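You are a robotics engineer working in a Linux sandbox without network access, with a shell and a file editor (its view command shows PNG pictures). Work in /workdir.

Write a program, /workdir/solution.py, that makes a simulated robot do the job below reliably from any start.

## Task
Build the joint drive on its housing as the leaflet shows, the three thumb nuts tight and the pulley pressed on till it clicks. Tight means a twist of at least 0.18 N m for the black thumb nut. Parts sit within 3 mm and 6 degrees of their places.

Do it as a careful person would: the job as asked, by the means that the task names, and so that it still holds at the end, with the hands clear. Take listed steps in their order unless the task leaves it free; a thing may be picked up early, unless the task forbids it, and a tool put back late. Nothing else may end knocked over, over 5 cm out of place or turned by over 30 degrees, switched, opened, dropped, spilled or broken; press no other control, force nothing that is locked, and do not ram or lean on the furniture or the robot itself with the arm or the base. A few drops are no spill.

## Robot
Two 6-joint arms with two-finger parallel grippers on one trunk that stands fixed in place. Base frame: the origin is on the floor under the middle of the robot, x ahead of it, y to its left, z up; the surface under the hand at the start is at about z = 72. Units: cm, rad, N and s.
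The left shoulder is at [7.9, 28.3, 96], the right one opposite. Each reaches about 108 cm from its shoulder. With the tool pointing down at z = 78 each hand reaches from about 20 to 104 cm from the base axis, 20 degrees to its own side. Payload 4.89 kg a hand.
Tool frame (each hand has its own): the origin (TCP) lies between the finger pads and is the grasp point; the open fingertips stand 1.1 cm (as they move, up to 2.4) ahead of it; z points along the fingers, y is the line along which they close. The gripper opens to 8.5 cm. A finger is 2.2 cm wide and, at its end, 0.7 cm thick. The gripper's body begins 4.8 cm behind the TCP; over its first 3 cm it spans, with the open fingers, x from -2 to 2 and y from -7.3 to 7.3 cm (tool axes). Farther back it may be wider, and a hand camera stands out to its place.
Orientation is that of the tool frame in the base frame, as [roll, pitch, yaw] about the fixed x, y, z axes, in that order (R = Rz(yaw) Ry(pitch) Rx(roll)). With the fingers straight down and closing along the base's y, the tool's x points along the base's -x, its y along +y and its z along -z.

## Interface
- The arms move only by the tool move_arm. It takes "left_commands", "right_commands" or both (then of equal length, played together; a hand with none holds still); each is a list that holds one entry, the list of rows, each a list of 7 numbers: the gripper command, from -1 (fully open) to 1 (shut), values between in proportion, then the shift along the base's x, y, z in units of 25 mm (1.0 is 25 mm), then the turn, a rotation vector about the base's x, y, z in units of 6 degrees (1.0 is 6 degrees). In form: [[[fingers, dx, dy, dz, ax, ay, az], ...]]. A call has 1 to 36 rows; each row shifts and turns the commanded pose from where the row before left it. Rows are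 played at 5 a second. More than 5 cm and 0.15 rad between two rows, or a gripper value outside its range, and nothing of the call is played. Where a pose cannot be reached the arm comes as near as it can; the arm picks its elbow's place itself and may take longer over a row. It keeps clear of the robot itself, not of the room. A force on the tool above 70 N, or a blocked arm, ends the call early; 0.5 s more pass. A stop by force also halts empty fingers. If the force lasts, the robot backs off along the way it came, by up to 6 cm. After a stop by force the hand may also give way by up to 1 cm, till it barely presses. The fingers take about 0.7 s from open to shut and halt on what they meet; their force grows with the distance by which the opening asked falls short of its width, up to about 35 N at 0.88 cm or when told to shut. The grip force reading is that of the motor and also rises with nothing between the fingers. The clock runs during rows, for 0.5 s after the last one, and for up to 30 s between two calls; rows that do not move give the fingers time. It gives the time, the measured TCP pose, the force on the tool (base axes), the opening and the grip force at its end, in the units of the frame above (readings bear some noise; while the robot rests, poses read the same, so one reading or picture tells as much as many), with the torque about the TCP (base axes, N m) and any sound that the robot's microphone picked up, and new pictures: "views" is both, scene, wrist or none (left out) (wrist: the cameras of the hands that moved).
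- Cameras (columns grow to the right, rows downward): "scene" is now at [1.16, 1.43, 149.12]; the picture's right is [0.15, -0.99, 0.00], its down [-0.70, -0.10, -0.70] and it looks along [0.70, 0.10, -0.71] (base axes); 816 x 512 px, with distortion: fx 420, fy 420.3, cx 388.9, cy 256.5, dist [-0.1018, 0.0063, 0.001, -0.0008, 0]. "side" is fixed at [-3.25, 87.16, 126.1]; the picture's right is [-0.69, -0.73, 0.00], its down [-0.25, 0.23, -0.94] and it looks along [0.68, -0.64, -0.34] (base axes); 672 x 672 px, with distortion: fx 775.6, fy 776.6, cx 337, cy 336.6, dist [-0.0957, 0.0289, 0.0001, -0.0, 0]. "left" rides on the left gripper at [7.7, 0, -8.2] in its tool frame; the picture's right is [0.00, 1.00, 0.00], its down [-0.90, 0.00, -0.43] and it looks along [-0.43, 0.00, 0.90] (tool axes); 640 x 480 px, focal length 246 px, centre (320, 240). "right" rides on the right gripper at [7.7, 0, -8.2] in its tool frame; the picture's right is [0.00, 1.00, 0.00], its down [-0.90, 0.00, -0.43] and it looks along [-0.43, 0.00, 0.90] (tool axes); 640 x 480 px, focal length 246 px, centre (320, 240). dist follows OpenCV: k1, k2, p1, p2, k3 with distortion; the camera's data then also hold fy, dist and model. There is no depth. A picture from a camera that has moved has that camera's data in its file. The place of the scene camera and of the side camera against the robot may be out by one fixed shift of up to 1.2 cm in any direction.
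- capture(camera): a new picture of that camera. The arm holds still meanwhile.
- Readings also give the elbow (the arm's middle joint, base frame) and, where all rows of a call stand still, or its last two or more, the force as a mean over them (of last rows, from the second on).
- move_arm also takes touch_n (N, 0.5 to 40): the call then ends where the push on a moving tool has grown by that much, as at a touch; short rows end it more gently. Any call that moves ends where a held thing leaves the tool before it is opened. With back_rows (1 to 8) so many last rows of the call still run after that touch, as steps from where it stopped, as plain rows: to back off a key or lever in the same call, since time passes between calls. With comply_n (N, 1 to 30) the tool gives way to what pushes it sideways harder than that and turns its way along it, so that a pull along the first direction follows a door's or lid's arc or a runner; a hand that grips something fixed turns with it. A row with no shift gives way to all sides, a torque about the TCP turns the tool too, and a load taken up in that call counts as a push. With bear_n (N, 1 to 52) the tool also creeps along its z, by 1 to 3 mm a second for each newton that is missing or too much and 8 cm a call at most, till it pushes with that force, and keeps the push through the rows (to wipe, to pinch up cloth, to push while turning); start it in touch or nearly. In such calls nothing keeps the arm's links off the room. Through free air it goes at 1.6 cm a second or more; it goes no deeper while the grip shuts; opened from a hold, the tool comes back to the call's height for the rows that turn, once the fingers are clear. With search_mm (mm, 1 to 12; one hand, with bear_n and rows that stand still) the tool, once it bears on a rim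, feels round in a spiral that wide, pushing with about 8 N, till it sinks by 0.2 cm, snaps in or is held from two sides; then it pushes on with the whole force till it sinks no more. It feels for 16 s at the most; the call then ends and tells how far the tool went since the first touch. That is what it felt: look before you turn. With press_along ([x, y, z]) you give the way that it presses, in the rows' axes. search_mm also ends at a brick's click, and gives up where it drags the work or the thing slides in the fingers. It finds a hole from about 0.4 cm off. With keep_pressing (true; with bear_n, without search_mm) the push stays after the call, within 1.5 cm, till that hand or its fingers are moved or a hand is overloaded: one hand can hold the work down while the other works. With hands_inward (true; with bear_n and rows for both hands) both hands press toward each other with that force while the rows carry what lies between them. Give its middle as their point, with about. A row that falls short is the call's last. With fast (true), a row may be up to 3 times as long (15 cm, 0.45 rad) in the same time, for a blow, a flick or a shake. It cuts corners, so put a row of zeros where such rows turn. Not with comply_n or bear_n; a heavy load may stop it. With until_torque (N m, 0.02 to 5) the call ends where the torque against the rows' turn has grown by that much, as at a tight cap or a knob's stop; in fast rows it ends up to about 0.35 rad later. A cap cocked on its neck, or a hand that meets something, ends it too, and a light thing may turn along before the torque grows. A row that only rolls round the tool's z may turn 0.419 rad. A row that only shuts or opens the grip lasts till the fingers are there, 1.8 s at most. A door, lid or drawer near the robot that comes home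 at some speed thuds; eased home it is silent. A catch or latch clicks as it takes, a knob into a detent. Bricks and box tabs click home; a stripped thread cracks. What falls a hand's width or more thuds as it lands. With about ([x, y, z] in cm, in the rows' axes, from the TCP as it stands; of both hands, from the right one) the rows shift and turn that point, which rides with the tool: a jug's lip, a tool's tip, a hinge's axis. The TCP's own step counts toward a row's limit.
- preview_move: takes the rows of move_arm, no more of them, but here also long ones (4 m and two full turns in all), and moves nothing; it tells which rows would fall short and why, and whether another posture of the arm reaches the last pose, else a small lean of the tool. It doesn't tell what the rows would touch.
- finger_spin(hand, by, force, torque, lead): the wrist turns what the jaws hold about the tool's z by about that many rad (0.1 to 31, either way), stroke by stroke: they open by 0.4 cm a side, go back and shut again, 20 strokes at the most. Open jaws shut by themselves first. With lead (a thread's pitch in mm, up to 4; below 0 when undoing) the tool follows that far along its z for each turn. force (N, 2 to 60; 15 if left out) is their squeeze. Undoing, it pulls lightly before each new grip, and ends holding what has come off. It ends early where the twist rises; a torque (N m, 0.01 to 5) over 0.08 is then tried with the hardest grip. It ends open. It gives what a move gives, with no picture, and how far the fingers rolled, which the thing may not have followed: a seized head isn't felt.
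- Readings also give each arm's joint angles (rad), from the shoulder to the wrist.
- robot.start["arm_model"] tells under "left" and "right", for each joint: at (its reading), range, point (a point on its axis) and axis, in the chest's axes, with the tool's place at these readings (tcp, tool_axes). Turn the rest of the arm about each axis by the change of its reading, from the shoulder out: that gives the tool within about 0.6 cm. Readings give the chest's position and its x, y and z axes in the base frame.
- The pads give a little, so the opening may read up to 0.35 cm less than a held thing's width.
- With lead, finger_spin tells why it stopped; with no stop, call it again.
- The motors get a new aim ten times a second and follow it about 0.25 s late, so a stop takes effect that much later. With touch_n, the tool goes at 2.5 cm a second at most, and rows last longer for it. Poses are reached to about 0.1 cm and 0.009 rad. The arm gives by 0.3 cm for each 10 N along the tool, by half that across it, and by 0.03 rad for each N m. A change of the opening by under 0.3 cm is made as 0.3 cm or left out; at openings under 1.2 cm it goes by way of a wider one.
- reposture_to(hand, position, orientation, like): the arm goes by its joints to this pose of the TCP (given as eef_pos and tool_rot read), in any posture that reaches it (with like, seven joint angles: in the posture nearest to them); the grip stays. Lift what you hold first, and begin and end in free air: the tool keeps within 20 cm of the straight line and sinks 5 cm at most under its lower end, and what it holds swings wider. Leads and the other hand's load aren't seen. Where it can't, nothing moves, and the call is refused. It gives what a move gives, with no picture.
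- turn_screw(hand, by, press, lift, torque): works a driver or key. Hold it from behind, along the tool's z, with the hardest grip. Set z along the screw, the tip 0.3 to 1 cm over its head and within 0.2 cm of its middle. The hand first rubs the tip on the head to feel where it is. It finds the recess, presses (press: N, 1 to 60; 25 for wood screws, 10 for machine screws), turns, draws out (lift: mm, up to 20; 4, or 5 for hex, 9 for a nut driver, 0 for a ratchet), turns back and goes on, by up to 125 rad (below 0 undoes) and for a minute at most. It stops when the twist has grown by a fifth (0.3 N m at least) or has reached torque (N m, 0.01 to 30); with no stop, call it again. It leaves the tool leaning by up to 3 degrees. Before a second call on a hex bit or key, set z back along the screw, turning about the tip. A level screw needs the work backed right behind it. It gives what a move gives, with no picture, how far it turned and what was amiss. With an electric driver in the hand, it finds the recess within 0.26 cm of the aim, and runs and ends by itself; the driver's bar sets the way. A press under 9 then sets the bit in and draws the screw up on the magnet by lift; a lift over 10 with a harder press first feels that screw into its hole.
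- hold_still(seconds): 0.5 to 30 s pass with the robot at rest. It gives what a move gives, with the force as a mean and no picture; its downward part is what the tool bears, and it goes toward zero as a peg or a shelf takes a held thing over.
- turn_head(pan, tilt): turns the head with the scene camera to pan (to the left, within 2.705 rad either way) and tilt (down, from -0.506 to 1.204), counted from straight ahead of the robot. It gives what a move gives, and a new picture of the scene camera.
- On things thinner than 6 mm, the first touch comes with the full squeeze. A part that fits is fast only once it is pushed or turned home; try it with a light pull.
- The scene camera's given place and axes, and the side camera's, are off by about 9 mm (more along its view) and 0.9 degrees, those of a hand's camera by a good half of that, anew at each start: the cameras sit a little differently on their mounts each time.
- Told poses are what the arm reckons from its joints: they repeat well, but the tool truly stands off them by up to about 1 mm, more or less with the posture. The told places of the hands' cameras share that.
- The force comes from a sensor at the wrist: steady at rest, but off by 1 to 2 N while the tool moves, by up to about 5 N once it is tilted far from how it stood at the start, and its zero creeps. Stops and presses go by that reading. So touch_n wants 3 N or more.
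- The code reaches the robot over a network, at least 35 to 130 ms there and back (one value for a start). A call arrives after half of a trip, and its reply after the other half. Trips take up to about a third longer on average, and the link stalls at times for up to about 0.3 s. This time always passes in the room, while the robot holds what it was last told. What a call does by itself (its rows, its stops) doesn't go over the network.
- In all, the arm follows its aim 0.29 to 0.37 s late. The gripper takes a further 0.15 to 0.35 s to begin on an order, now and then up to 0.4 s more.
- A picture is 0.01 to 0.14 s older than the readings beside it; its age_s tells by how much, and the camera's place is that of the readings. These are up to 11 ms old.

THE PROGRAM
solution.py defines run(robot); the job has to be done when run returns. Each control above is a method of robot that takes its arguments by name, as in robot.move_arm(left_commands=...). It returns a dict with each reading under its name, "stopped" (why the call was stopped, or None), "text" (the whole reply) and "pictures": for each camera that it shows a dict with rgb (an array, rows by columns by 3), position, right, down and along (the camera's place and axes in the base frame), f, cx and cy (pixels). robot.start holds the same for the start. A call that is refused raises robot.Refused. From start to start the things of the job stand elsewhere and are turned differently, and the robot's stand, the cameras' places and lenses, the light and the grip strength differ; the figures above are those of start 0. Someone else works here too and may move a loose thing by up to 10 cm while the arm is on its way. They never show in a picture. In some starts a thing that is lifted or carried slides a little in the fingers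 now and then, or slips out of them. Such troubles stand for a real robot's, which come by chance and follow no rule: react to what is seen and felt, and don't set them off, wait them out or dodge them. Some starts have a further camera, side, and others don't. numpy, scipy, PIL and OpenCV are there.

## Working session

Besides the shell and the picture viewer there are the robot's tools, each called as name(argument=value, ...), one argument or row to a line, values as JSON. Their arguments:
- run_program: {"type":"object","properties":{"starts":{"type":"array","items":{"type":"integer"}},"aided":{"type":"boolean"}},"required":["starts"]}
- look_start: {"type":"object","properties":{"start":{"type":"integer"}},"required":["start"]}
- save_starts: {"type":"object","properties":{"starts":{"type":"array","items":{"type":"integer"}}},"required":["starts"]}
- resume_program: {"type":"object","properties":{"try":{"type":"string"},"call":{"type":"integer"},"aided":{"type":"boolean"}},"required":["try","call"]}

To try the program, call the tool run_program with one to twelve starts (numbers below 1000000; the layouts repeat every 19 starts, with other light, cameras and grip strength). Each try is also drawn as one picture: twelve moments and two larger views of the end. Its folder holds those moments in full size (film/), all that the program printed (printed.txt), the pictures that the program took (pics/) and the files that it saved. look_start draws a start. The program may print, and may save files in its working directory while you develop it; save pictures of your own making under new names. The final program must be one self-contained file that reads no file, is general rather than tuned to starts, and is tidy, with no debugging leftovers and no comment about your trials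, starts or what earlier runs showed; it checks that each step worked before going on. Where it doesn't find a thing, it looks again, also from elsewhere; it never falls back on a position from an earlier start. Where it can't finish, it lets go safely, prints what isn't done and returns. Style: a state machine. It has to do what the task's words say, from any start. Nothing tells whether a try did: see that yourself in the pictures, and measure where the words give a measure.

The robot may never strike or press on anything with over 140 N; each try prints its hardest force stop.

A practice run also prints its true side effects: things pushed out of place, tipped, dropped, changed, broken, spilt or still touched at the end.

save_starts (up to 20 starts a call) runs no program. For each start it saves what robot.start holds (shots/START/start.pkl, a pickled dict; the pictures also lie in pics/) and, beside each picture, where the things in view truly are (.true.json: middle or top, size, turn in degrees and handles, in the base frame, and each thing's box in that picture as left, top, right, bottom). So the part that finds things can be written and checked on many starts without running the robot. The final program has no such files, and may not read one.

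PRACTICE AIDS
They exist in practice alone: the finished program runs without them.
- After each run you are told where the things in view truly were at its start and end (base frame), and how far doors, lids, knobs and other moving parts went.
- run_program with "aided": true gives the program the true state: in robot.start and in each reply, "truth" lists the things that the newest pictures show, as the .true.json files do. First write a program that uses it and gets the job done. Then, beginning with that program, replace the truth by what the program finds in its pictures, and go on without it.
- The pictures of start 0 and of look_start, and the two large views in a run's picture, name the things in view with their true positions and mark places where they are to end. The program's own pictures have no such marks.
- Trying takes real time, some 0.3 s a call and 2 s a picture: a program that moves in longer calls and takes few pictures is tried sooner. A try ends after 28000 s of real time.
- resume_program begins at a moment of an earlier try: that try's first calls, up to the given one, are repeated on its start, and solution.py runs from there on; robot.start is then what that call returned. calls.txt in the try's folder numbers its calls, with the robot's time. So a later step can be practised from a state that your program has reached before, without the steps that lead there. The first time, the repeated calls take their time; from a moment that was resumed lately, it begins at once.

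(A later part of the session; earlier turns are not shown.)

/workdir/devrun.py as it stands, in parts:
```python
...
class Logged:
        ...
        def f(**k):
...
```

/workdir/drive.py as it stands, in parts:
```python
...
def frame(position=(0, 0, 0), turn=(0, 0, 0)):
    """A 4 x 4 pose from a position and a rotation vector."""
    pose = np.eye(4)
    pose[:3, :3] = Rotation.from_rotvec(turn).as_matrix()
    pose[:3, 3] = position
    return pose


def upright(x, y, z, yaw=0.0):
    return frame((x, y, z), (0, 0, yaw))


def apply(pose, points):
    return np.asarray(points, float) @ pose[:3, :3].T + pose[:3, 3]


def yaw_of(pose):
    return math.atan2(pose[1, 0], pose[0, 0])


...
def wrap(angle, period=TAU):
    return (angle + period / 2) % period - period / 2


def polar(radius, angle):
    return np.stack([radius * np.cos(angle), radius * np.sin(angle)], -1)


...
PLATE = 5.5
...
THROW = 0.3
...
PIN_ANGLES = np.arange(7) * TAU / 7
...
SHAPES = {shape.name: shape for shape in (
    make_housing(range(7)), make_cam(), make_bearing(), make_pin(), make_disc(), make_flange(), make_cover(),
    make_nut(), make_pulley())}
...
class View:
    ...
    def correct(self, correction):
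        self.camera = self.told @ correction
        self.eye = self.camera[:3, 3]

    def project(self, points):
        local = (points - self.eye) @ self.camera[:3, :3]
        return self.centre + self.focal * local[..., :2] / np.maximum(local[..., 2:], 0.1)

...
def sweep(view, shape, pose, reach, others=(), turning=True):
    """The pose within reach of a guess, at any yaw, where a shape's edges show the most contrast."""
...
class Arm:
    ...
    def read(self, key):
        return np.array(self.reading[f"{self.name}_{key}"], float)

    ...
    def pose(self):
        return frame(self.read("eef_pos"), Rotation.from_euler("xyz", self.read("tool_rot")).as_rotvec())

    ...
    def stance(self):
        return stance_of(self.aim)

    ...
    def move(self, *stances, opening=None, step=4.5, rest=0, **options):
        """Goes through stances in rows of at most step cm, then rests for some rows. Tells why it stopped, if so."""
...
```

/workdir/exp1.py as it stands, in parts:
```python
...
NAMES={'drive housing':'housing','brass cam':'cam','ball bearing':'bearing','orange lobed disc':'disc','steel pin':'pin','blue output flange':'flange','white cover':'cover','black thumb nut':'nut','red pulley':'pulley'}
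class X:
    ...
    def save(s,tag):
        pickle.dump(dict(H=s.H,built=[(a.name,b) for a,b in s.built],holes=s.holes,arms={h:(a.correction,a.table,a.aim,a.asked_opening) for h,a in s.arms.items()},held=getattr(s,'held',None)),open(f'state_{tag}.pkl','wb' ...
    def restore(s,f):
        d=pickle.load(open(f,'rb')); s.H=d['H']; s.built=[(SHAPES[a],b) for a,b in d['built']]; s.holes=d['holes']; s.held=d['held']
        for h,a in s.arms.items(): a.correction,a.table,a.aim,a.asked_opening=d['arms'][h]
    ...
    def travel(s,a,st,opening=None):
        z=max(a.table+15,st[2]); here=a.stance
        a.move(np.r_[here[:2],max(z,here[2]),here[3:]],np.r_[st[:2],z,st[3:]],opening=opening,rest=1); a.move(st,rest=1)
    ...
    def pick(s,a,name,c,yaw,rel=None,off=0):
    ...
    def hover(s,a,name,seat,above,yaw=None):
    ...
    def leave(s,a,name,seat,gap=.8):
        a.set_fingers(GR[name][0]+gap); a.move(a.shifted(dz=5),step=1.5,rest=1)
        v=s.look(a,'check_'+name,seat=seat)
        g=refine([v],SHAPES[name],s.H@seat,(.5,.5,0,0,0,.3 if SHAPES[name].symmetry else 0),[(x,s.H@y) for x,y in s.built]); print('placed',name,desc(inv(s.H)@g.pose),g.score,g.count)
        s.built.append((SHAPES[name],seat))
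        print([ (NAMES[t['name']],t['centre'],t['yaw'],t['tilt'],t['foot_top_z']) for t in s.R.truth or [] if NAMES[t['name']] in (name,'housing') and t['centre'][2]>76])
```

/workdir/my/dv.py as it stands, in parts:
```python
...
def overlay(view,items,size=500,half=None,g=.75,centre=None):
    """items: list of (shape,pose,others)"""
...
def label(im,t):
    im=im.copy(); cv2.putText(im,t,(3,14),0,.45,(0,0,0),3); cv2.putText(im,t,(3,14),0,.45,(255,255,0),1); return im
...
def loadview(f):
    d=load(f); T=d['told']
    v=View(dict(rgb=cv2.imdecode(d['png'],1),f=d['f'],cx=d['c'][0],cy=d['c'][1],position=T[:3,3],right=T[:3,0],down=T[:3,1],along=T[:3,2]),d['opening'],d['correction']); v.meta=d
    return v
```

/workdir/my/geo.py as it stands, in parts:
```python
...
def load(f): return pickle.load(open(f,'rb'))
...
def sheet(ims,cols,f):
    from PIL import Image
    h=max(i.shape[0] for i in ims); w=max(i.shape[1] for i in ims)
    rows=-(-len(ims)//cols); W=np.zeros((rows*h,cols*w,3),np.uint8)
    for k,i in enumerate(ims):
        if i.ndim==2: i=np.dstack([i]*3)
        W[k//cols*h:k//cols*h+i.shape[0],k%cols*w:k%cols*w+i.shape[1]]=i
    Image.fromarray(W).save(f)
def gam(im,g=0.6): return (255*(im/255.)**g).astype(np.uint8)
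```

```bash
cd /workdir && cut -c1-220 runs/007_start16/printed.txt | head -100; ls runs/007_start16
```

```text
  #10 t20.1 move_a r n16  [72.15, -16.88, 87.14] yaw 120.0 F [-0.1, -0.3, -0.4] T [0.06, -0.03, -0.01] w 3.76 0.1 
  #11 t21.6 move_a r n4  [72.15, -16.88, 77.37] yaw 119.9 F [-0.4, -0.7, 0.3] T [0.11, -0.08, 0.03] w 3.76 0.0 
moved [ 75.  -11.3]
  #13 t23.6 move_a r n6  [75.01, -11.36, 87.14] yaw 119.9 F [-0.4, -1.4, -0.4] T [0.21, -0.07, 0.0] w 3.76 0.0 
  #14 t25.1 move_a r n4  [75.01, -11.28, 77.31] yaw 119.9 F [-0.1, -0.1, -0.3] T [0.02, -0.02, 0.01] w 3.76 0.0 
found cam 75.439 -10.450 72.106 yaw -160.4 tilt 0.0 0.8695651888847351 69
  #16 t26.4 move_a r n2  [75.5, -10.47, 76.28] yaw 119.9 F [-0.1, 0.1, -0.3] T [-0.02, -0.06, 0.0] w 3.76 0.0 
  #17 t27.9 move_a r n4 {'touch_n': 5} [75.52, -10.46, 74.69] yaw 119.9 F [0.1, -0.5, 0.1] T [0.08, -0.01, 0.02] w 3.76 0.0 
around cam 75.433 -10.435 72.106 yaw -162.2 tilt 0.0 0.8550724387168884 69
  #19 t29.6 move_a r n1  [75.52, -10.46, 74.7] yaw 119.9 F [0.1, -0.7, 0.2] T [0.11, -0.02, 0.02] w 1.93 42.6 
in hand expected [-0.041  0.     2.609]
  #20 t30.9 move_a r n3  [75.51, -10.46, 77.77] yaw 119.9 F [-0.2, -0.4, -0.9] T [0.07, -0.04, 0.0] w 1.93 43.6 
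held cam [-0.061 -0.007  2.609] 1.0545841288903621 0.7287629842758179 64
STATE cam_held after call 21
  #22 t36.1 move_a r n22  [81.58, -1.47, 87.08] yaw -17.1 F [0.0, -0.4, -1.0] T [0.03, -0.02, 0.02] w 1.93 42.8 
  #23 t37.2 move_a r n2  [81.61, -1.46, 82.74] yaw -17.1 F [-0.1, -0.2, -0.4] T [0.04, -0.05, 0.02] w 1.93 42.4 
housing 81.530 -1.744 72.102 yaw 63.1 tilt 0.0 0.8850449323654175 314
held cam [-0.053  0.007  2.609] -11.310463447097517 0.6489604115486145 69
  #25 t38.4 move_a r n2  [81.61, -1.45, 82.42] yaw -17.5 F [-0.6, -0.2, -0.2] T [0.05, -0.1, 0.01] w 1.93 42.9 
seat stance [81.61  -1.451 80.215 -0.307  0.   ]
  #26 t41.1 move_a r n13 {'touch_n': 8} [81.68, -1.48, 81.08] yaw -17.6 F [0.5, -0.5, 1.1] T [0.08, -0.02, 0.02] w 1.93 43.3 stopped in row 10 (right hand): TOUCH
  #27 t42.4 move_a r n1  [81.6, -1.41, 81.08] yaw -17.6 F [0.1, -0.1, -0.3] T [0.04, 0.01, 0.02] w 2.72 0.1 
  #28 t44.1 move_a r n5  [81.6, -1.41, 86.08] yaw -17.6 F [0.0, -0.7, -0.4] T [0.1, 0.0, -0.01] w 2.72 0.2 
placed cam 0.461 -0.304 5.500 yaw -11.1 tilt 0.0 0.6666666865348816 69
[('housing', [80.8, -1.4, 76.6], 63.0, 0, [72.0, 81.2]), ('cam', [81.7, -1.4, 78.6], 62.0, 12, [77.8, 79.3])]
STATE cam after call 29
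  #30 t47.3 move_a r n12  [67.2, 3.19, 87.11] yaw -89.9 F [0.5, -0.2, -0.6] T [0.05, 0.06, 0.0] w 5.04 0.1 
  #31 t48.9 move_a r n4  [67.17, 3.18, 77.28] yaw -89.8 F [-0.6, -0.2, 0.0] T [0.02, -0.09, 0.01] w 5.04 0.2 
found bearing 67.203 3.242 72.106 yaw 0.0 tilt 0.0 1.0 80
  #33 t50.1 move_a r n2  [67.19, 3.18, 76.29] yaw -89.8 F [0.0, -0.2, 0.1] T [0.03, -0.02, 0.01] w 5.04 0.0 
  #34 t51.6 move_a r n4 {'touch_n': 5} [67.19, 3.19, 74.57] yaw -89.8 F [-0.4, -0.8, 0.0] T [0.13, -0.08, -0.01] w 5.04 0.1 
around bearing 67.208 3.228 72.106 yaw 0.0 tilt 0.0 1.0 80
  #36 t53.6 move_a r n1  [67.2, 3.19, 74.59] yaw -89.8 F [-0.5, -0.5, -0.1] T [0.1, -0.08, 0.0] w 3.11 42.8 
in hand expected [0.048 0.    2.542]
  #37 t55.0 move_a r n3  [67.23, 3.19, 77.65] yaw -89.8 F [0.1, -0.6, -1.1] T [0.08, -0.01, -0.01] w 3.11 42.6 
held bearing [ 0.048 -0.022  2.542] 3.672514681099794e-17 0.9375 80
  #39 t57.1 move_a r n18  [71.66, 1.8, 87.13] yaw -57.0 F [-0.3, 0.4, 0.2] T [-0.04, -0.07, 0.01] w 0.0 31.3 heard: thud | stopped in row 8 (right hand): the held thing left the tool; the commanded pose is now the measur
  #40 t60.1 move_a r n11  [81.65, -1.45, 82.56] yaw 16.9 F [-0.4, -0.4, -0.3] T [0.07, -0.07, -0.01] w 0.0 31.1 
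housing 81.539 -1.738 72.121 yaw 63.1 tilt 0.0 0.9033530950546265 338
held bearing [ 0.39  -0.042  2.543] 3.1012950426961727e-16 0.06707557290792465 42
  #42 t61.3 move_a r n2  [81.67, -1.43, 82.31] yaw 17.4 F [-0.2, -0.6, 0.1] T [0.08, -0.02, 0.01] w 0.0 30.4 
seat stance [81.714 -1.435 80.147  0.3    0.   ]
  #43 t63.5 move_a r n13 {'touch_n': 8} [81.66, -1.41, 81.65] yaw 17.4 F [-0.2, 0.0, 0.5] T [0.03, -0.06, 0.04] w 0.0 31.2 stopped in row 8 (right hand): TOUCH
  #44 t65.4 move_a r n1  [81.66, -1.41, 81.64] yaw 17.4 F [-0.4, -0.1, -0.2] T [0.04, -0.08, 0.04] w 4.0 0.1 
  #45 t67.1 move_a r n5  [81.65, -1.43, 86.6] yaw 17.4 F [-0.1, 0.0, -0.6] T [0.01, -0.02, 0.0] w 4.0 0.1 
placed bearing 0.601 0.175 5.500 yaw 0.0 tilt 0.0 0.14568035304546356 80
[('housing', [80.8, -1.4, 76.6], 63.0, 0, [72.0, 81.2])]
STATE bearing after call 46
  #47 t70.0 move_a r n6  [79.32, -15.08, 87.07] yaw 28.4 F [-0.1, 0.0, -0.2] T [0.01, -0.05, 0.0] w 2.81 0.0 
  #48 t71.3 move_a r n3  [79.3, -15.07, 78.67] yaw 28.5 F [0.2, -0.2, -0.2] T [0.05, 0.0, 0.03] w 2.81 0.1 
found pin 79.277 -15.193 72.106 yaw 0.0 tilt 0.0 0.377227246761322 63
  #50 t72.5 move_a r n2  [79.3, -15.17, 77.72] yaw 29.0 F [-0.2, -0.4, -0.1] T [0.05, -0.04, 0.03] w 2.81 0.0 
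  #51 t74.2 move_a r n4 {'touch_n': 5} [79.31, -15.14, 75.84] yaw 28.4 F [-0.1, -0.1, -0.1] T [0.01, -0.03, 0.02] w 2.81 0.0 
around pin 79.355 -15.166 72.106 yaw 0.0 tilt 0.0 0.7480208873748779 63
  #53 t76.7 move_a r n1  [79.23, -15.17, 75.83] yaw 28.4 F [-0.5, -0.3, -0.1] T [0.05, -0.08, 0.02] w 1.01 42.6 
in hand expected [0.03  0.    3.797]
  #54 t78.0 move_a r n3  [79.26, -15.15, 78.91] yaw 28.4 F [-0.1, -0.6, -1.0] T [0.09, -0.03, 0.0] w 1.01 43.0 
held pin [0.049 0.002 3.797] -3.139262104745881e-16 0.6112331748008728 63
  #56 t81.8 move_a r n15  [79.83, 1.85, 87.08] yaw -65.2 F [-0.1, -0.3, -0.2] T [0.04, -0.02, 0.0] w 1.01 43.0 
  #57 t82.9 move_a r n2  [79.84, 1.85, 82.93] yaw -65.2 F [-0.1, -0.1, -0.3] T [0.02, -0.01, 0.01] w 1.01 42.9 
housing 81.532 -1.742 72.116 yaw 63.2 tilt 0.0 0.8015751242637634 227
held pin [-0.046 -0.005  3.797] 2.481933954781281e-15 0.5269322395324707 63
  #59 t84.2 move_a r n2  [79.86, 1.85, 82.61] yaw -65.2 F [0.1, -0.1, -0.3] T [0.03, 0.02, 0.01] w 1.01 42.8 
seat stance [79.877  1.866 80.403 -1.142  0.   ]
  #60 t87.5 move_a r n13 {'touch_n': 8} [79.88, 1.92, 80.51] yaw -65.2 F [-1.8, -0.7, 6.6] T [-0.03, 0.06, 0.01] w 1.01 42.8 
  #61 t89.0 move_a r n1  [79.89, 1.92, 80.52] yaw -65.2 F [-0.1, -0.1, -0.4] T [0.03, -0.01, 0.0] w 1.84 0.1 
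  #62 t90.7 move_a r n5  [79.84, 1.83, 85.09] yaw -65.2 F [0.0, -0.1, -0.7] T [0.02, -0.02, 0.0] w 1.84 0.0 
placed pin 2.360 2.975 4.500 yaw 0.0 tilt 0.0 0.12205678224563599 63
[('housing', [80.8, -1.4, 76.6], 63.0, 0, [72.0, 81.2]), ('pin', [79.9, 1.9, 77.9], 115.0, 0, [76.7, 79.1])]
STATE pin1 after call 63
  #64 t94.3 move_a r n14  [66.08, -1.64, 87.15] yaw 28.3 F [0.0, 0.0, -0.4] T [0.04, -0.01, -0.02] w 2.84 0.1 
  #65 t95.6 move_a r n3  [66.0, -1.61, 78.76] yaw 28.3 F [-0.2, -0.5, 0.2] T [0.08, -0.03, 0.0] w 2.84 0.1 
found pin 65.896 -1.572 72.106 yaw 0.0 tilt 0.0 0.47473475337028503 63
  #67 t96.8 move_a r n2  [65.92, -1.59, 77.72] yaw 28.3 F [0.1, 0.0, -0.1] T [-0.01, 0.0, 0.03] w 2.84 0.0 
  #68 t98.4 move_a r n4 {'touch_n': 5} [65.95, -1.59, 75.94] yaw 28.8 F [0.0, -0.5, 0.1] T [0.08, -0.01, 0.01] w 2.84 0.2 
around pin 66.006 -1.589 72.106 yaw 0.0 tilt 0.0 0.659185528755188 63
  #70 t100.0 move_a r n1  [65.95, -1.59, 75.96] yaw 28.8 F [0.0, -0.2, 0.5] T [0.03, 0.0, 0.01] w 1.01 42.7 
in hand expected [0.033 0.    3.911]
  #71 t101.3 move_a r n3  [65.93, -1.59, 78.9] yaw 28.8 F [0.2, 0.4, -1.0] T [-0.03, 0.01, -0.01] w 1.01 43.2 
held pin [0.048 0.013 3.911] -8.732628640431588e-15 0.49497249722480774 58
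  #73 t103.3 move_a r n6  [78.42, -4.19, 87.14] yaw 37.5 F [-0.5, 0.1, -0.6] T [0.0, -0.08, 0.01] w 1.01 42.9 
  #74 t104.4 move_a r n2  [78.41, -4.15, 83.02] yaw 37.4 F [-0.4, 0.1, 0.4] T [0.0, -0.06, 0.0] w 1.01 43.0 
housing 81.521 -1.734 72.127 yaw 63.3 tilt 0.0 0.8523584008216858 266
held pin [-0.075 -0.004  3.911] -3.1601547385302837e-15 0.4139412045478821 63
  #76 t105.6 move_a r n2  [78.38, -4.19, 82.69] yaw 37.4 F [-0.1, 0.1, -0.2] T [0.0, -0.02, 0.02] w 1.01 42.7 
seat stance [78.379 -4.155 80.516  0.654  0.   ]
  #77 t109.2 move_a r n13 {'touch_n': 8} [78.35, -4.18, 80.65] yaw 37.4 F [-0.2, -0.6, 1.0] T [0.06, -0.03, 0.01] w 1.01 42.7 stopped in row 13 (right hand): TOUCH
  #78 t110.5 move_a r n1  [78.34, -4.18, 80.65] yaw 37.4 F [0.0, -0.6, -0.1] T [0.09, -0.02, 0.02] w 1.84 0.1 
  #79 t112.2 move_a r n5  [78.39, -4.17, 85.63] yaw 37.4 F [0.1, 0.0, -0.4] T [0.03, 0.0, -0.01] w 1.84 0.1 
placed pin -3.409 1.676 4.500 yaw -0.0 tilt 0.0 0.10462964326143265 63
[('housing', [80.8, -1.4, 76.6], 63.0, 0, [72.0, 81.2]), ('pin', [79.9, 1.9, 77.9], 115.0, 0, [76.7, 79.1]), ('pin', [78.3, -4.2, 77.9], 68.0, 0, [76.7, 79.1])]
STATE pin3 after call 80
  #81 t114.0 move_a r n5  [64.96, -8.05, 95.01] yaw -0.2 F [0.2, -0.2, -0.7] T [0.04, 0.04, -0.02] w 1.84 0.1 
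  #82 t117.8 move_a l n15  [60.06, 19.93, 95.99] yaw -90.0 F [2.3, 1.4, -0.2] T [-0.07, 0.12, -0.32] w 8.51 0.1 
  #83 t121.3 move_a r n14  [65.04, -4.98, 92.01] yaw 89.8 F [0.2, -0.7, -0.4] T [0.1, 0.03, 0.02] w 1.84 0.1 
  #84 t123.0 move_a l n5  [65.03, 11.92, 96.0] yaw -87.9 F [2.9, 1.2, -0.1] T [-0.01, 0.05, -0.45] w 8.51 0.0 
  #86 t126.6 move_a r n14  [65.04, -4.99, 92.01] yaw -0.2 F [0.2, -0.3, -0.3] T [0.05, 0.01, 0.01] w 1.87 0.0 
001_hover_cam.vw
002_hover_cam.vw
003_around_cam.vw
004_held_cam.vw
005_align_cam.vw
006_check_cam.vw
007_hover_bearing.vw
008_around_bearing.vw
009_held_bearing.vw
010_align_bearing.vw
011_check_bearing.vw
012_hover_pin.vw
013_around_pin.vw
014_held_pin.vw
015_align_pin.vw
016_check_pin.vw
017_hover_pin.vw
018_around_pin.vw
019_held_pin.vw
020_align_pin.vw
021_check_pin.vw
022_grip_back.vw
023_grip_side.vw
calls.txt
film
film.png
pics
printed.txt
solution.py
state_bearing.pkl
state_cam.pkl
state_cam_held.pkl
state_pin1.pkl
state_pin3.pkl
```

View /workdir/runs/007_start16/film.png

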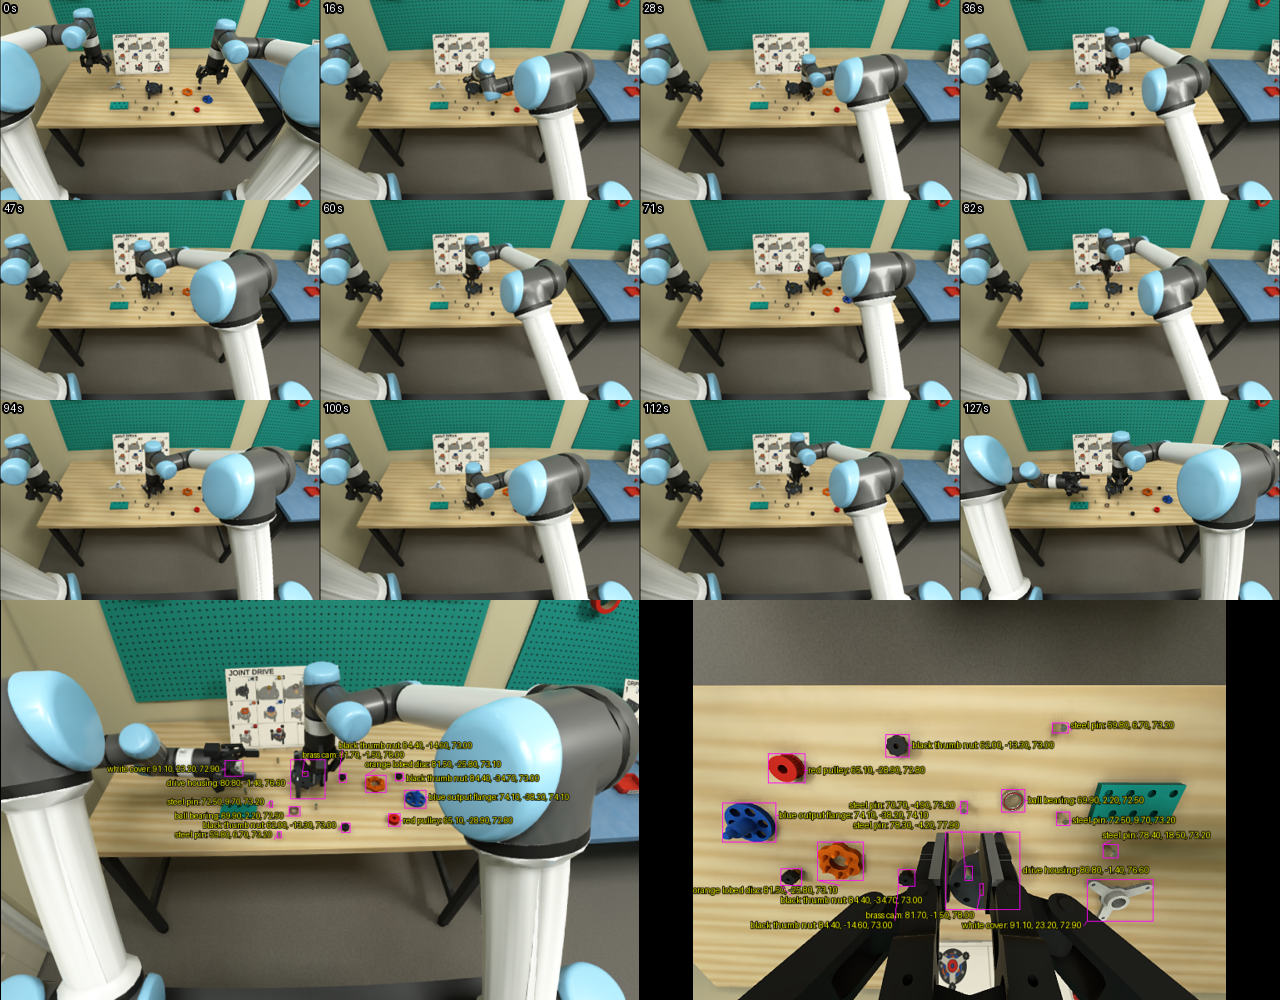

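```bash
cd /workdir && cat > my/e1.py <<'E'
from dv import *
import glob
D='/workdir/runs/007_start16/'
ims=[]
for n in ['002_hover_cam','003_around_cam','004_held_cam','005_align_cam','006_check_cam','009_held_bearing','012_hover_pin','013_around_pin','014_held_pin','015_align_pin','016_check_pin','020_align_pin']:
    v=loadview(D+n+'.vw'); m=v.meta; name=n.split('_')[-1]; sh=SHAPES[name]
    if 'held' in m: P=v.tool@m['held']
    elif 'P' in m: P=m['P']
    elif 'seat' in m: P=m['H']@m['seat']
    else: P=sweep(v,sh,upright(*m['guess'],m['table']),1.5)
    if name=='pin' and 'seat' in m: P[2,3]+=.2
    c=v.project(apply(P,[0,0,sh.height/2]))
    ims.append(label(overlay(v,[(sh,P,())],size=400,half=45,centre=c),n))
sheet(ims,4,'/workdir/my/a.png')
ims=[gam(loadview(D+n+'.vw').rgb,.6) for n in ['022_grip_back','023_grip_side']]
sheet(ims,2,'/workdir/my/b.png')
E
python3 my/e1.py
```

```text
(no output)
```

View /workdir/my/a.png

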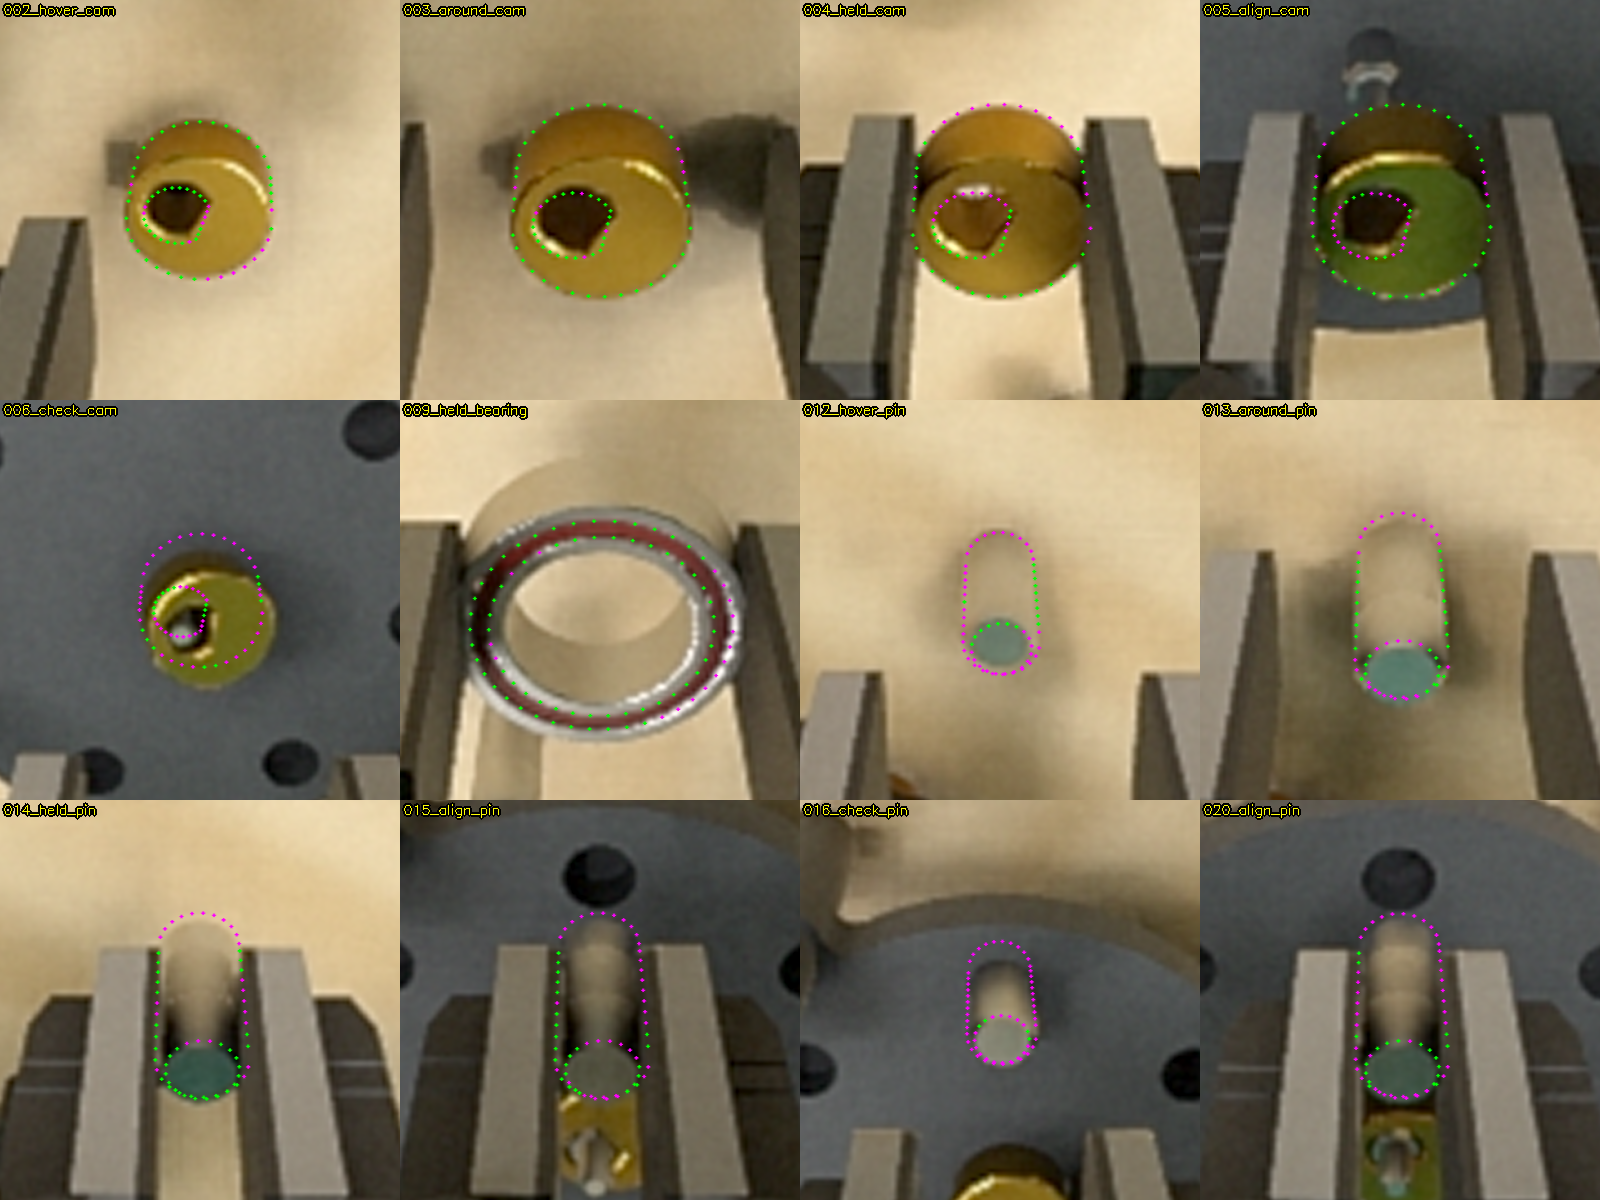

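View /workdir/my/b.png

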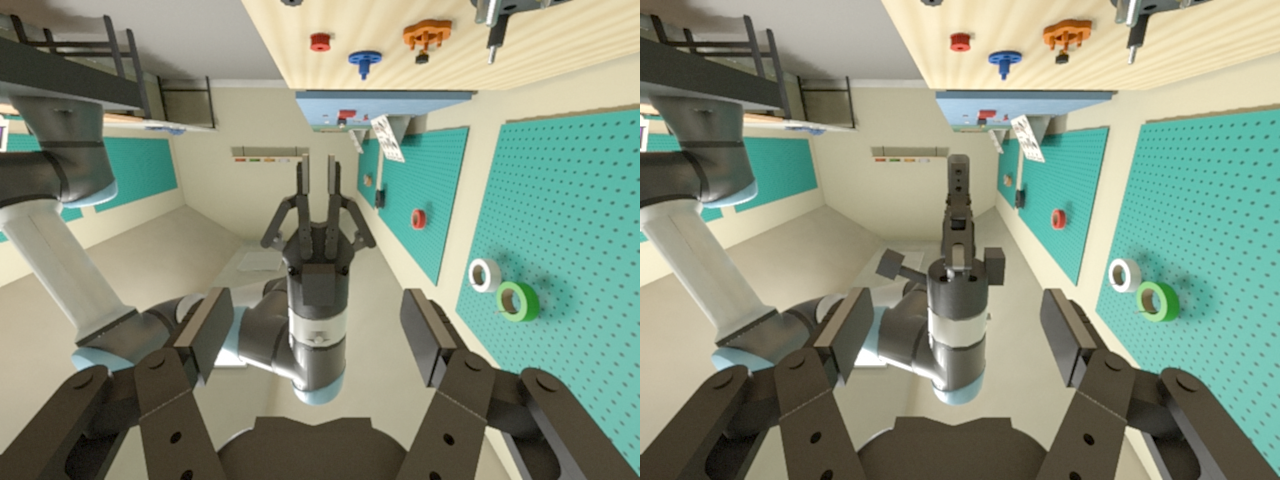

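```bash
cd /workdir && cat > my/e2.py <<'E'
from dv import *
D='/workdir/runs/007_start16/'
ims=[]
for n,ax in [('022_grip_back',1),('023_grip_side',0)]:
    v=loadview(D+n+'.vw'); v.correct(frame(*np.load('/workdir/my/cal_left0.npy')[:6].reshape(2,3))*0+np.eye(4)); T=v.meta['other']
    res=.03; us=np.arange(-11,11,res); zs=np.arange(-14,4,res)
    U,Z=np.meshgrid(us,zs); P=np.zeros(U.shape+(3,)); P[...,ax]=U; P[...,2]=Z
    uv=v.project(apply(T,P)).astype(np.float32)
    im=gam(np.clip(cv2.remap(v.rgb,uv[...,0],uv[...,1],cv2.INTER_CUBIC),0,255),.55).copy()
    for k in range(-10,11,2):
        x=int((k+11)/res); cv2.line(im,(x,0),(x,8),(255,0,0)); cv2.putText(im,str(k),(x-5,20),0,.35,(255,0,0))
        for z in range(-14,4): cv2.circle(im,(x,int((z+14)/res)),1,(255,0,0),-1)
    for z in range(-14,4,2): cv2.putText(im,str(z),(0,int((z+14)/res)+4),0,.35,(255,0,0))
    ims.append(im)
sheet(ims,2,'/workdir/my/b.png')
E
python3 my/e2.py
```

```text
(no output)
```

View /workdir/my/b.png

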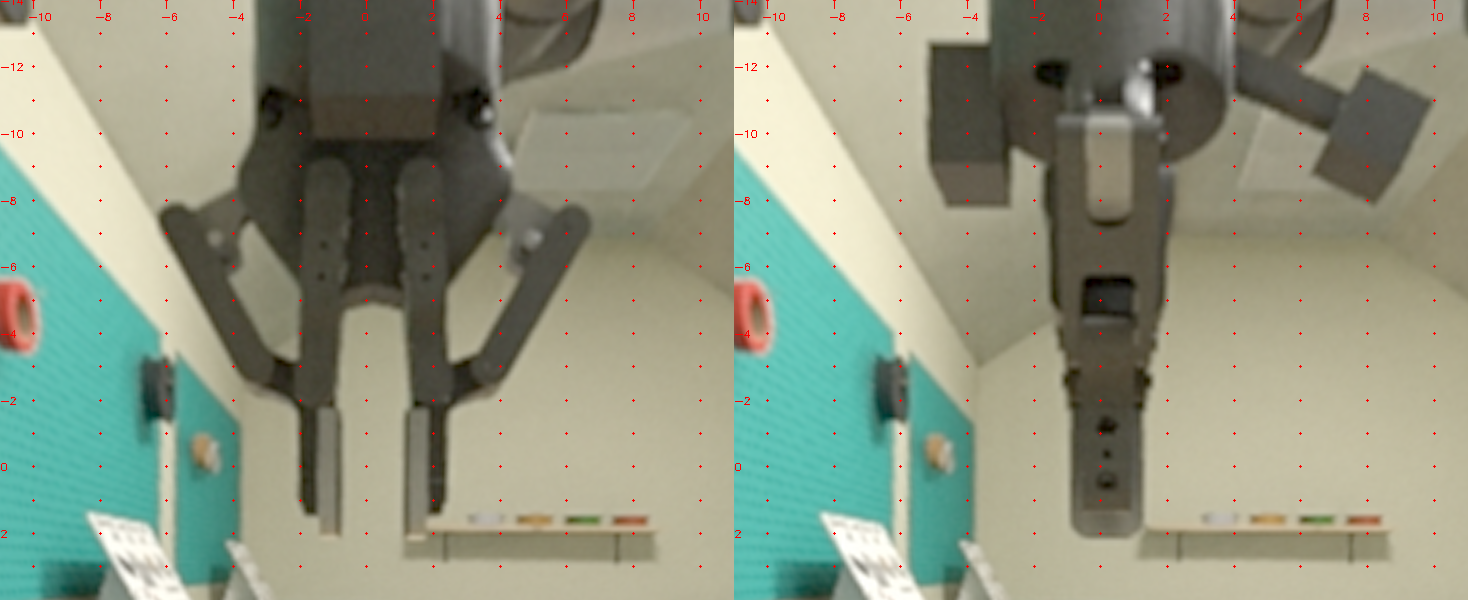

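```bash
cd /workdir && cat >> exp1.py <<'E'
def _m(f): setattr(X,f.__name__,f); return f
@_m
def where(s,name,on=False):
    return [t for t in s.R.truth or [] if NAMES[t['name']]==name and (t['centre'][2]>76.7)==on]
@_m
def park(s,a):
    sg=1 if a.name=='left' else -1
    if abs(a.stance[1]-sg*45)>1: s.travel(a,np.r_[52,sg*45,100,0,0])
@_m
def use(s,h):
    s.park(s.arms['left' if h=='right' else 'right']); return s.arms[h]
@_m
def probe(s,a,st,above,offs,n=6,below=.3):
    vb=s.R.verbose; s.R.verbose=False
    for dx,dy,dw in offs:
        d=np.r_[upright(0,0,0,st[3])[:2,:2]@[dx,dy],0,math.radians(dw),0]
        a.move(st+d+[0,0,above,0,0],rest=1); r=a.move(st+d-[0,0,below,0,0],step=.2,touch_n=n)
        print('probe',dx,dy,dw,'-> height %.2f'%(a.pose[2,3]-st[2]),'side',upright(0,0,0,-st[3])[:2,:2]@(a.pose[:2,3]-st[:2]),'F',a.read('contact_force'),'touch' if r else '',flush=True)
        a.move(np.r_[a.stance[:2],st[2]+above,a.stance[3:]],step=.6)
    s.R.verbose=vb
@_m
def fetch(s,a,name,c,yaw,seat,above,pyaw=None,**k):
    for _ in range(3):
        s.pick(a,name,c,yaw,**k)
        st=s.hover(a,name,seat,above,pyaw)
        if a.opening>.5: return st
        s.R.capture(camera='scene'); print('LOST',[(t['centre'],t['tilt']) for t in s.where(name)])
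        c=min((np.array(t['centre'][:2]) for t in s.where(name)),key=lambda p:np.linalg.norm(p-c))
E
cat > solution.py <<'E'
import sys; sys.path.insert(0,'/workdir')
from exp1 import *
def run(robot):
    x=X(robot); a=x.arms['right']; l=x.arms['left']
    x.restore('/workdir/runs/007_start16/state_cam_held.pkl'); x.R.n=21
    seat=upright(THROW,0,PLATE)
    st=x.hover(a,'cam',seat,2.5)
    P=[(0,0,0),(.05,0,0),(-.05,0,0),(0,.05,0),(0,-.05,0),(.1,0,0),(-.1,0,0),(0,.1,0),(0,-.1,0),(0,0,6),(0,0,-6),(0,0,12),(0,0,-12)]
    x.probe(a,st,1.2,P)
    a.move(st+[0,.15,1.2,0,0],rest=1); a.move(st+[0,.15,0,0,0],step=.2,touch_n=5); a.move(rest=3,bear_n=10,search_mm=3)
    x.leave(a,'cam',seat); x.save('cam')
    st=x.fetch(a,'bearing',[67.2,3.2],math.radians(-90),seat,2.5,0.3)
    x.probe(a,st,1.3,P[:9])
    a.move(st+[0,.2,1.3,0,0],rest=1); a.move(st+[0,.2,0,0,0],step=.2,touch_n=5); a.move(rest=3,bear_n=10,search_mm=3)
    x.leave(a,'bearing',seat); x.save('bearing')
    for k,c in [(1,[79.3,-15.2]),(3,[66,-1.6]),(0,[70.7,-4.9]),(5,[72.5,9.7]),(6,[59.8,6.7])]:
        seat=upright(*polar(4,PIN_ANGLES[k]),PLATE-.8)
        st=x.fetch(a,'pin',c,0.5,seat,2.5,wrap(yaw_of(x.H)+PIN_ANGLES[k],math.pi))
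        if k==1: x.probe(a,st,1.1,[(0,0,0),(.1,0,0),(-.1,0,0),(0,.1,0),(0,-.1,0),(.17,0,0),(-.17,0,0),(0,.17,0),(0,-.17,0)]); a.move(st+[0,0,1.2,0,0],rest=1)
        a.move(st-[0,0,.3,0,0],step=.2,touch_n=8); x.holes.remove(k); x.leave(a,'pin',seat); x.save(f'pin{k}')
    x.R.capture(camera='scene'); print([(t['centre'],t['tilt']) for t in x.where('pin')])
E
```

```text
(no output)
```

resume_program(
  try="007_start16",
  call=21,
  aided=true,
)

```text
start 16: the program ran to its end; ended at 321 s after 209 calls; force stops 0; side effects: none; picture: runs/008_start16/film.png
truly, at the start (base frame, cm): drive housing middle [80.8, -1.4, 76.6], turned 63.0 degrees; brass cam middle [72.1, -16.9, 72.5], turned -180.0 degrees; ball bearing middle [67.2, 3.2, 72.5], turned 162.0 degrees; orange lobed disc middle [81.5, -25.8, 73.1], turned -157.0 degrees; steel pin middle [79.3, -15.2, 73.2], turned -152.0 degrees; steel pin middle [66.0, -1.6, 73.2], turned 59.0 degrees; steel pin middle [70.7, -4.9, 73.2], turned 77.0 degrees; steel pin middle [72.5, 9.7, 73.2], turned -135.0 degrees; steel pin middle [59.8, 6.7, 73.2], turned 52.0 degrees; steel pin middle [78.4, 18.5, 73.2], turned 4.0 degrees; blue output flange middle [74.1, -38.2, 74.1], turned -59.0 degrees; white cover middle [91.1, 23.2, 72.9], turned -94.0 degrees; black thumb nut middle [84.4, -34.7, 73.0], turned -169.0 degrees; black thumb nut middle [84.4, -14.6, 73.0], turned -19.0 degrees; black thumb nut middle [62.0, -13.3, 73.0], turned -42.0 degrees; red pulley middle [65.1, -28.9, 72.8], turned -149.0 degrees
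truly, at the end (base frame, cm): drive housing middle [80.5, -1.4, 76.6], turned 62.0 degrees; brass cam middle [81.3, -1.5, 78.0], turned 67.0 degrees; ball bearing middle [81.3, -1.4, 78.0], turned -89.0 degrees; orange lobed disc middle [81.5, -25.8, 73.1], turned -157.0 degrees; steel pin middle [94.4, 8.2, 73.2], turned 86.0 degrees; steel pin middle [78.8, 1.7, 78.0], turned 107.0 degrees; steel pin middle [78.0, -4.1, 77.9], turned 67.0 degrees; steel pin middle [83.1, 1.8, 77.9], turned 111.0 degrees; steel pin middle [83.5, -4.1, 78.0], turned 75.0 degrees; steel pin middle [85.1, -1.0, 77.9], turned 34.0 degrees; steel pin middle [78.4, 18.5, 73.2], turned 4.0 degrees; blue output flange middle [74.1, -38.2, 74.1], turned -59.0 degrees; white cover middle [91.1, 23.2, 72.9], turned -94.0 degrees; black thumb nut middle [84.4, -34.7, 73.0], turned -169.0 degrees; black thumb nut middle [84.4, -14.6, 73.0], turned -19.0 degrees; black thumb nut middle [62.0, -13.3, 73.0], turned -42.0 degrees
', [78.8, 1.6, 78.0], 105.0, 89, [77.4, 78.6]), ('pin', [77.8, -4.1, 77.9], 66.0, 0, [76.7, 79.1]), ('pin', [83.1, 1.7, 77.9], 110.0, 0, [76.7, 79.1]), ('pin', [83.4, -4.2, 78.0], 74.0, 89, [77.4, 78.6])]
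STATE pin5 after call 212
  #213 t302.2 move_a r n11  [59.83, 6.63, 87.09] yaw 28.4 F [0.7, -0.4, -0.6] T [0.08, 0.07, 0.0] w 2.75 0.0 
  #214 t303.5 move_a r n3  [59.86, 6.65, 78.67] yaw 28.4 F [-0.1, -0.8, 0.1] T [0.11, -0.03, 0.01] w 2.75 0.1 
found pin 59.739 6.689 72.106 yaw 0.0 tilt 0.0 0.4296952486038208 63
  #216 t304.8 move_a r n2  [59.75, 6.65, 77.76] yaw 28.4 F [0.1, -0.6, -0.2] T [0.09, 0.01, 0.0] w 2.75 0.1 
  #217 t306.3 move_a r n4 {'touch_n': 5} [59.77, 6.66, 75.93] yaw 28.4 F [0.3, -0.6, 0.0] T [0.1, 0.04, 0.0] w 2.75 0.0 
around pin 59.813 6.683 72.106 yaw 0.0 tilt 0.0 0.6130157709121704 63
  #219 t307.9 move_a r n1  [59.78, 6.66, 75.93] yaw 28.9 F [0.4, -0.6, -0.1] T [0.09, 0.04, -0.01] w 1.01 42.6 
in hand expected [-0.009  0.     3.888]
  #220 t309.2 move_a r n3  [59.78, 6.67, 78.91] yaw 28.9 F [0.4, -0.4, -1.0] T [0.07, 0.07, 0.0] w 1.01 42.7 
held pin [ 0.054 -0.004  3.888] -6.668333576848603e-16 0.4068757891654968 63
  #222 t311.9 move_a r n9  [85.05, -1.13, 87.1] yaw 9.6 F [-0.4, -0.2, -0.1] T [0.04, -0.06, -0.01] w 1.01 42.8 
  #223 t313.0 move_a r n2  [85.01, -1.12, 83.19] yaw 9.7 F [0.5, -0.3, -0.3] T [0.06, 0.07, 0.0] w 1.01 42.8 
housing 81.104 -1.823 72.095 yaw 61.2 tilt 0.0 0.8786814212799072 282
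held pin [ 0.037 -0.012  3.888] -6.644097740535245e-15 0.5610824227333069 54
  #225 t314.2 move_a r n2  [85.03, -1.15, 82.87] yaw 9.7 F [0.2, -0.5, -0.4] T [0.08, 0.03, 0.0] w 1.01 42.7 
seat stance [85.038 -1.147 80.693  0.169  0.   ]
  #226 t317.6 move_a r n13 {'touch_n': 8} [85.0, -1.13, 80.66] yaw 9.7 F [-0.3, -0.7, 3.8] T [0.05, 0.08, 0.01] w 1.01 42.6 
  #227 t318.9 move_a r n1  [84.99, -1.21, 80.4] yaw 9.7 F [-0.8, -2.7, -0.3] T [0.03, 0.07, 0.01] w 1.84 0.0 
  #228 t320.6 move_a r n5  [84.97, -1.12, 85.38] yaw 9.7 F [0.1, -0.1, -0.7] T [0.03, 0.01, -0.01] w 1.84 0.0 
placed pin 2.725 -3.008 4.700 yaw -0.0 tilt 0.0 0.3991283178329468 63
[('housing', [80.5, -1.4, 76.6], 62.0, 0, [72.0, 81.2]), ('pin', [78.8, 1.7, 78.0], 107.0, 89, [77.4, 78.6]), ('pin', [78.0, -4.1, 77.9], 67.0, 0, [76.7, 79.1]), ('pin', [83.1, 1.8, 77.9], 111.0, 0, [76.7, 79.1]), ('pin', [83.5, -4.1, 78.0], 75.0, 89, [77.4, 78.6]), ('pin', [85.1, -1.0, 77.9], 34.0, 0, [76.7, 79.1])]
STATE pin6 after call 229
[([94.4, 8.2, 73.2], 0), ([78.4, 18.5, 73.2], 0)]
```

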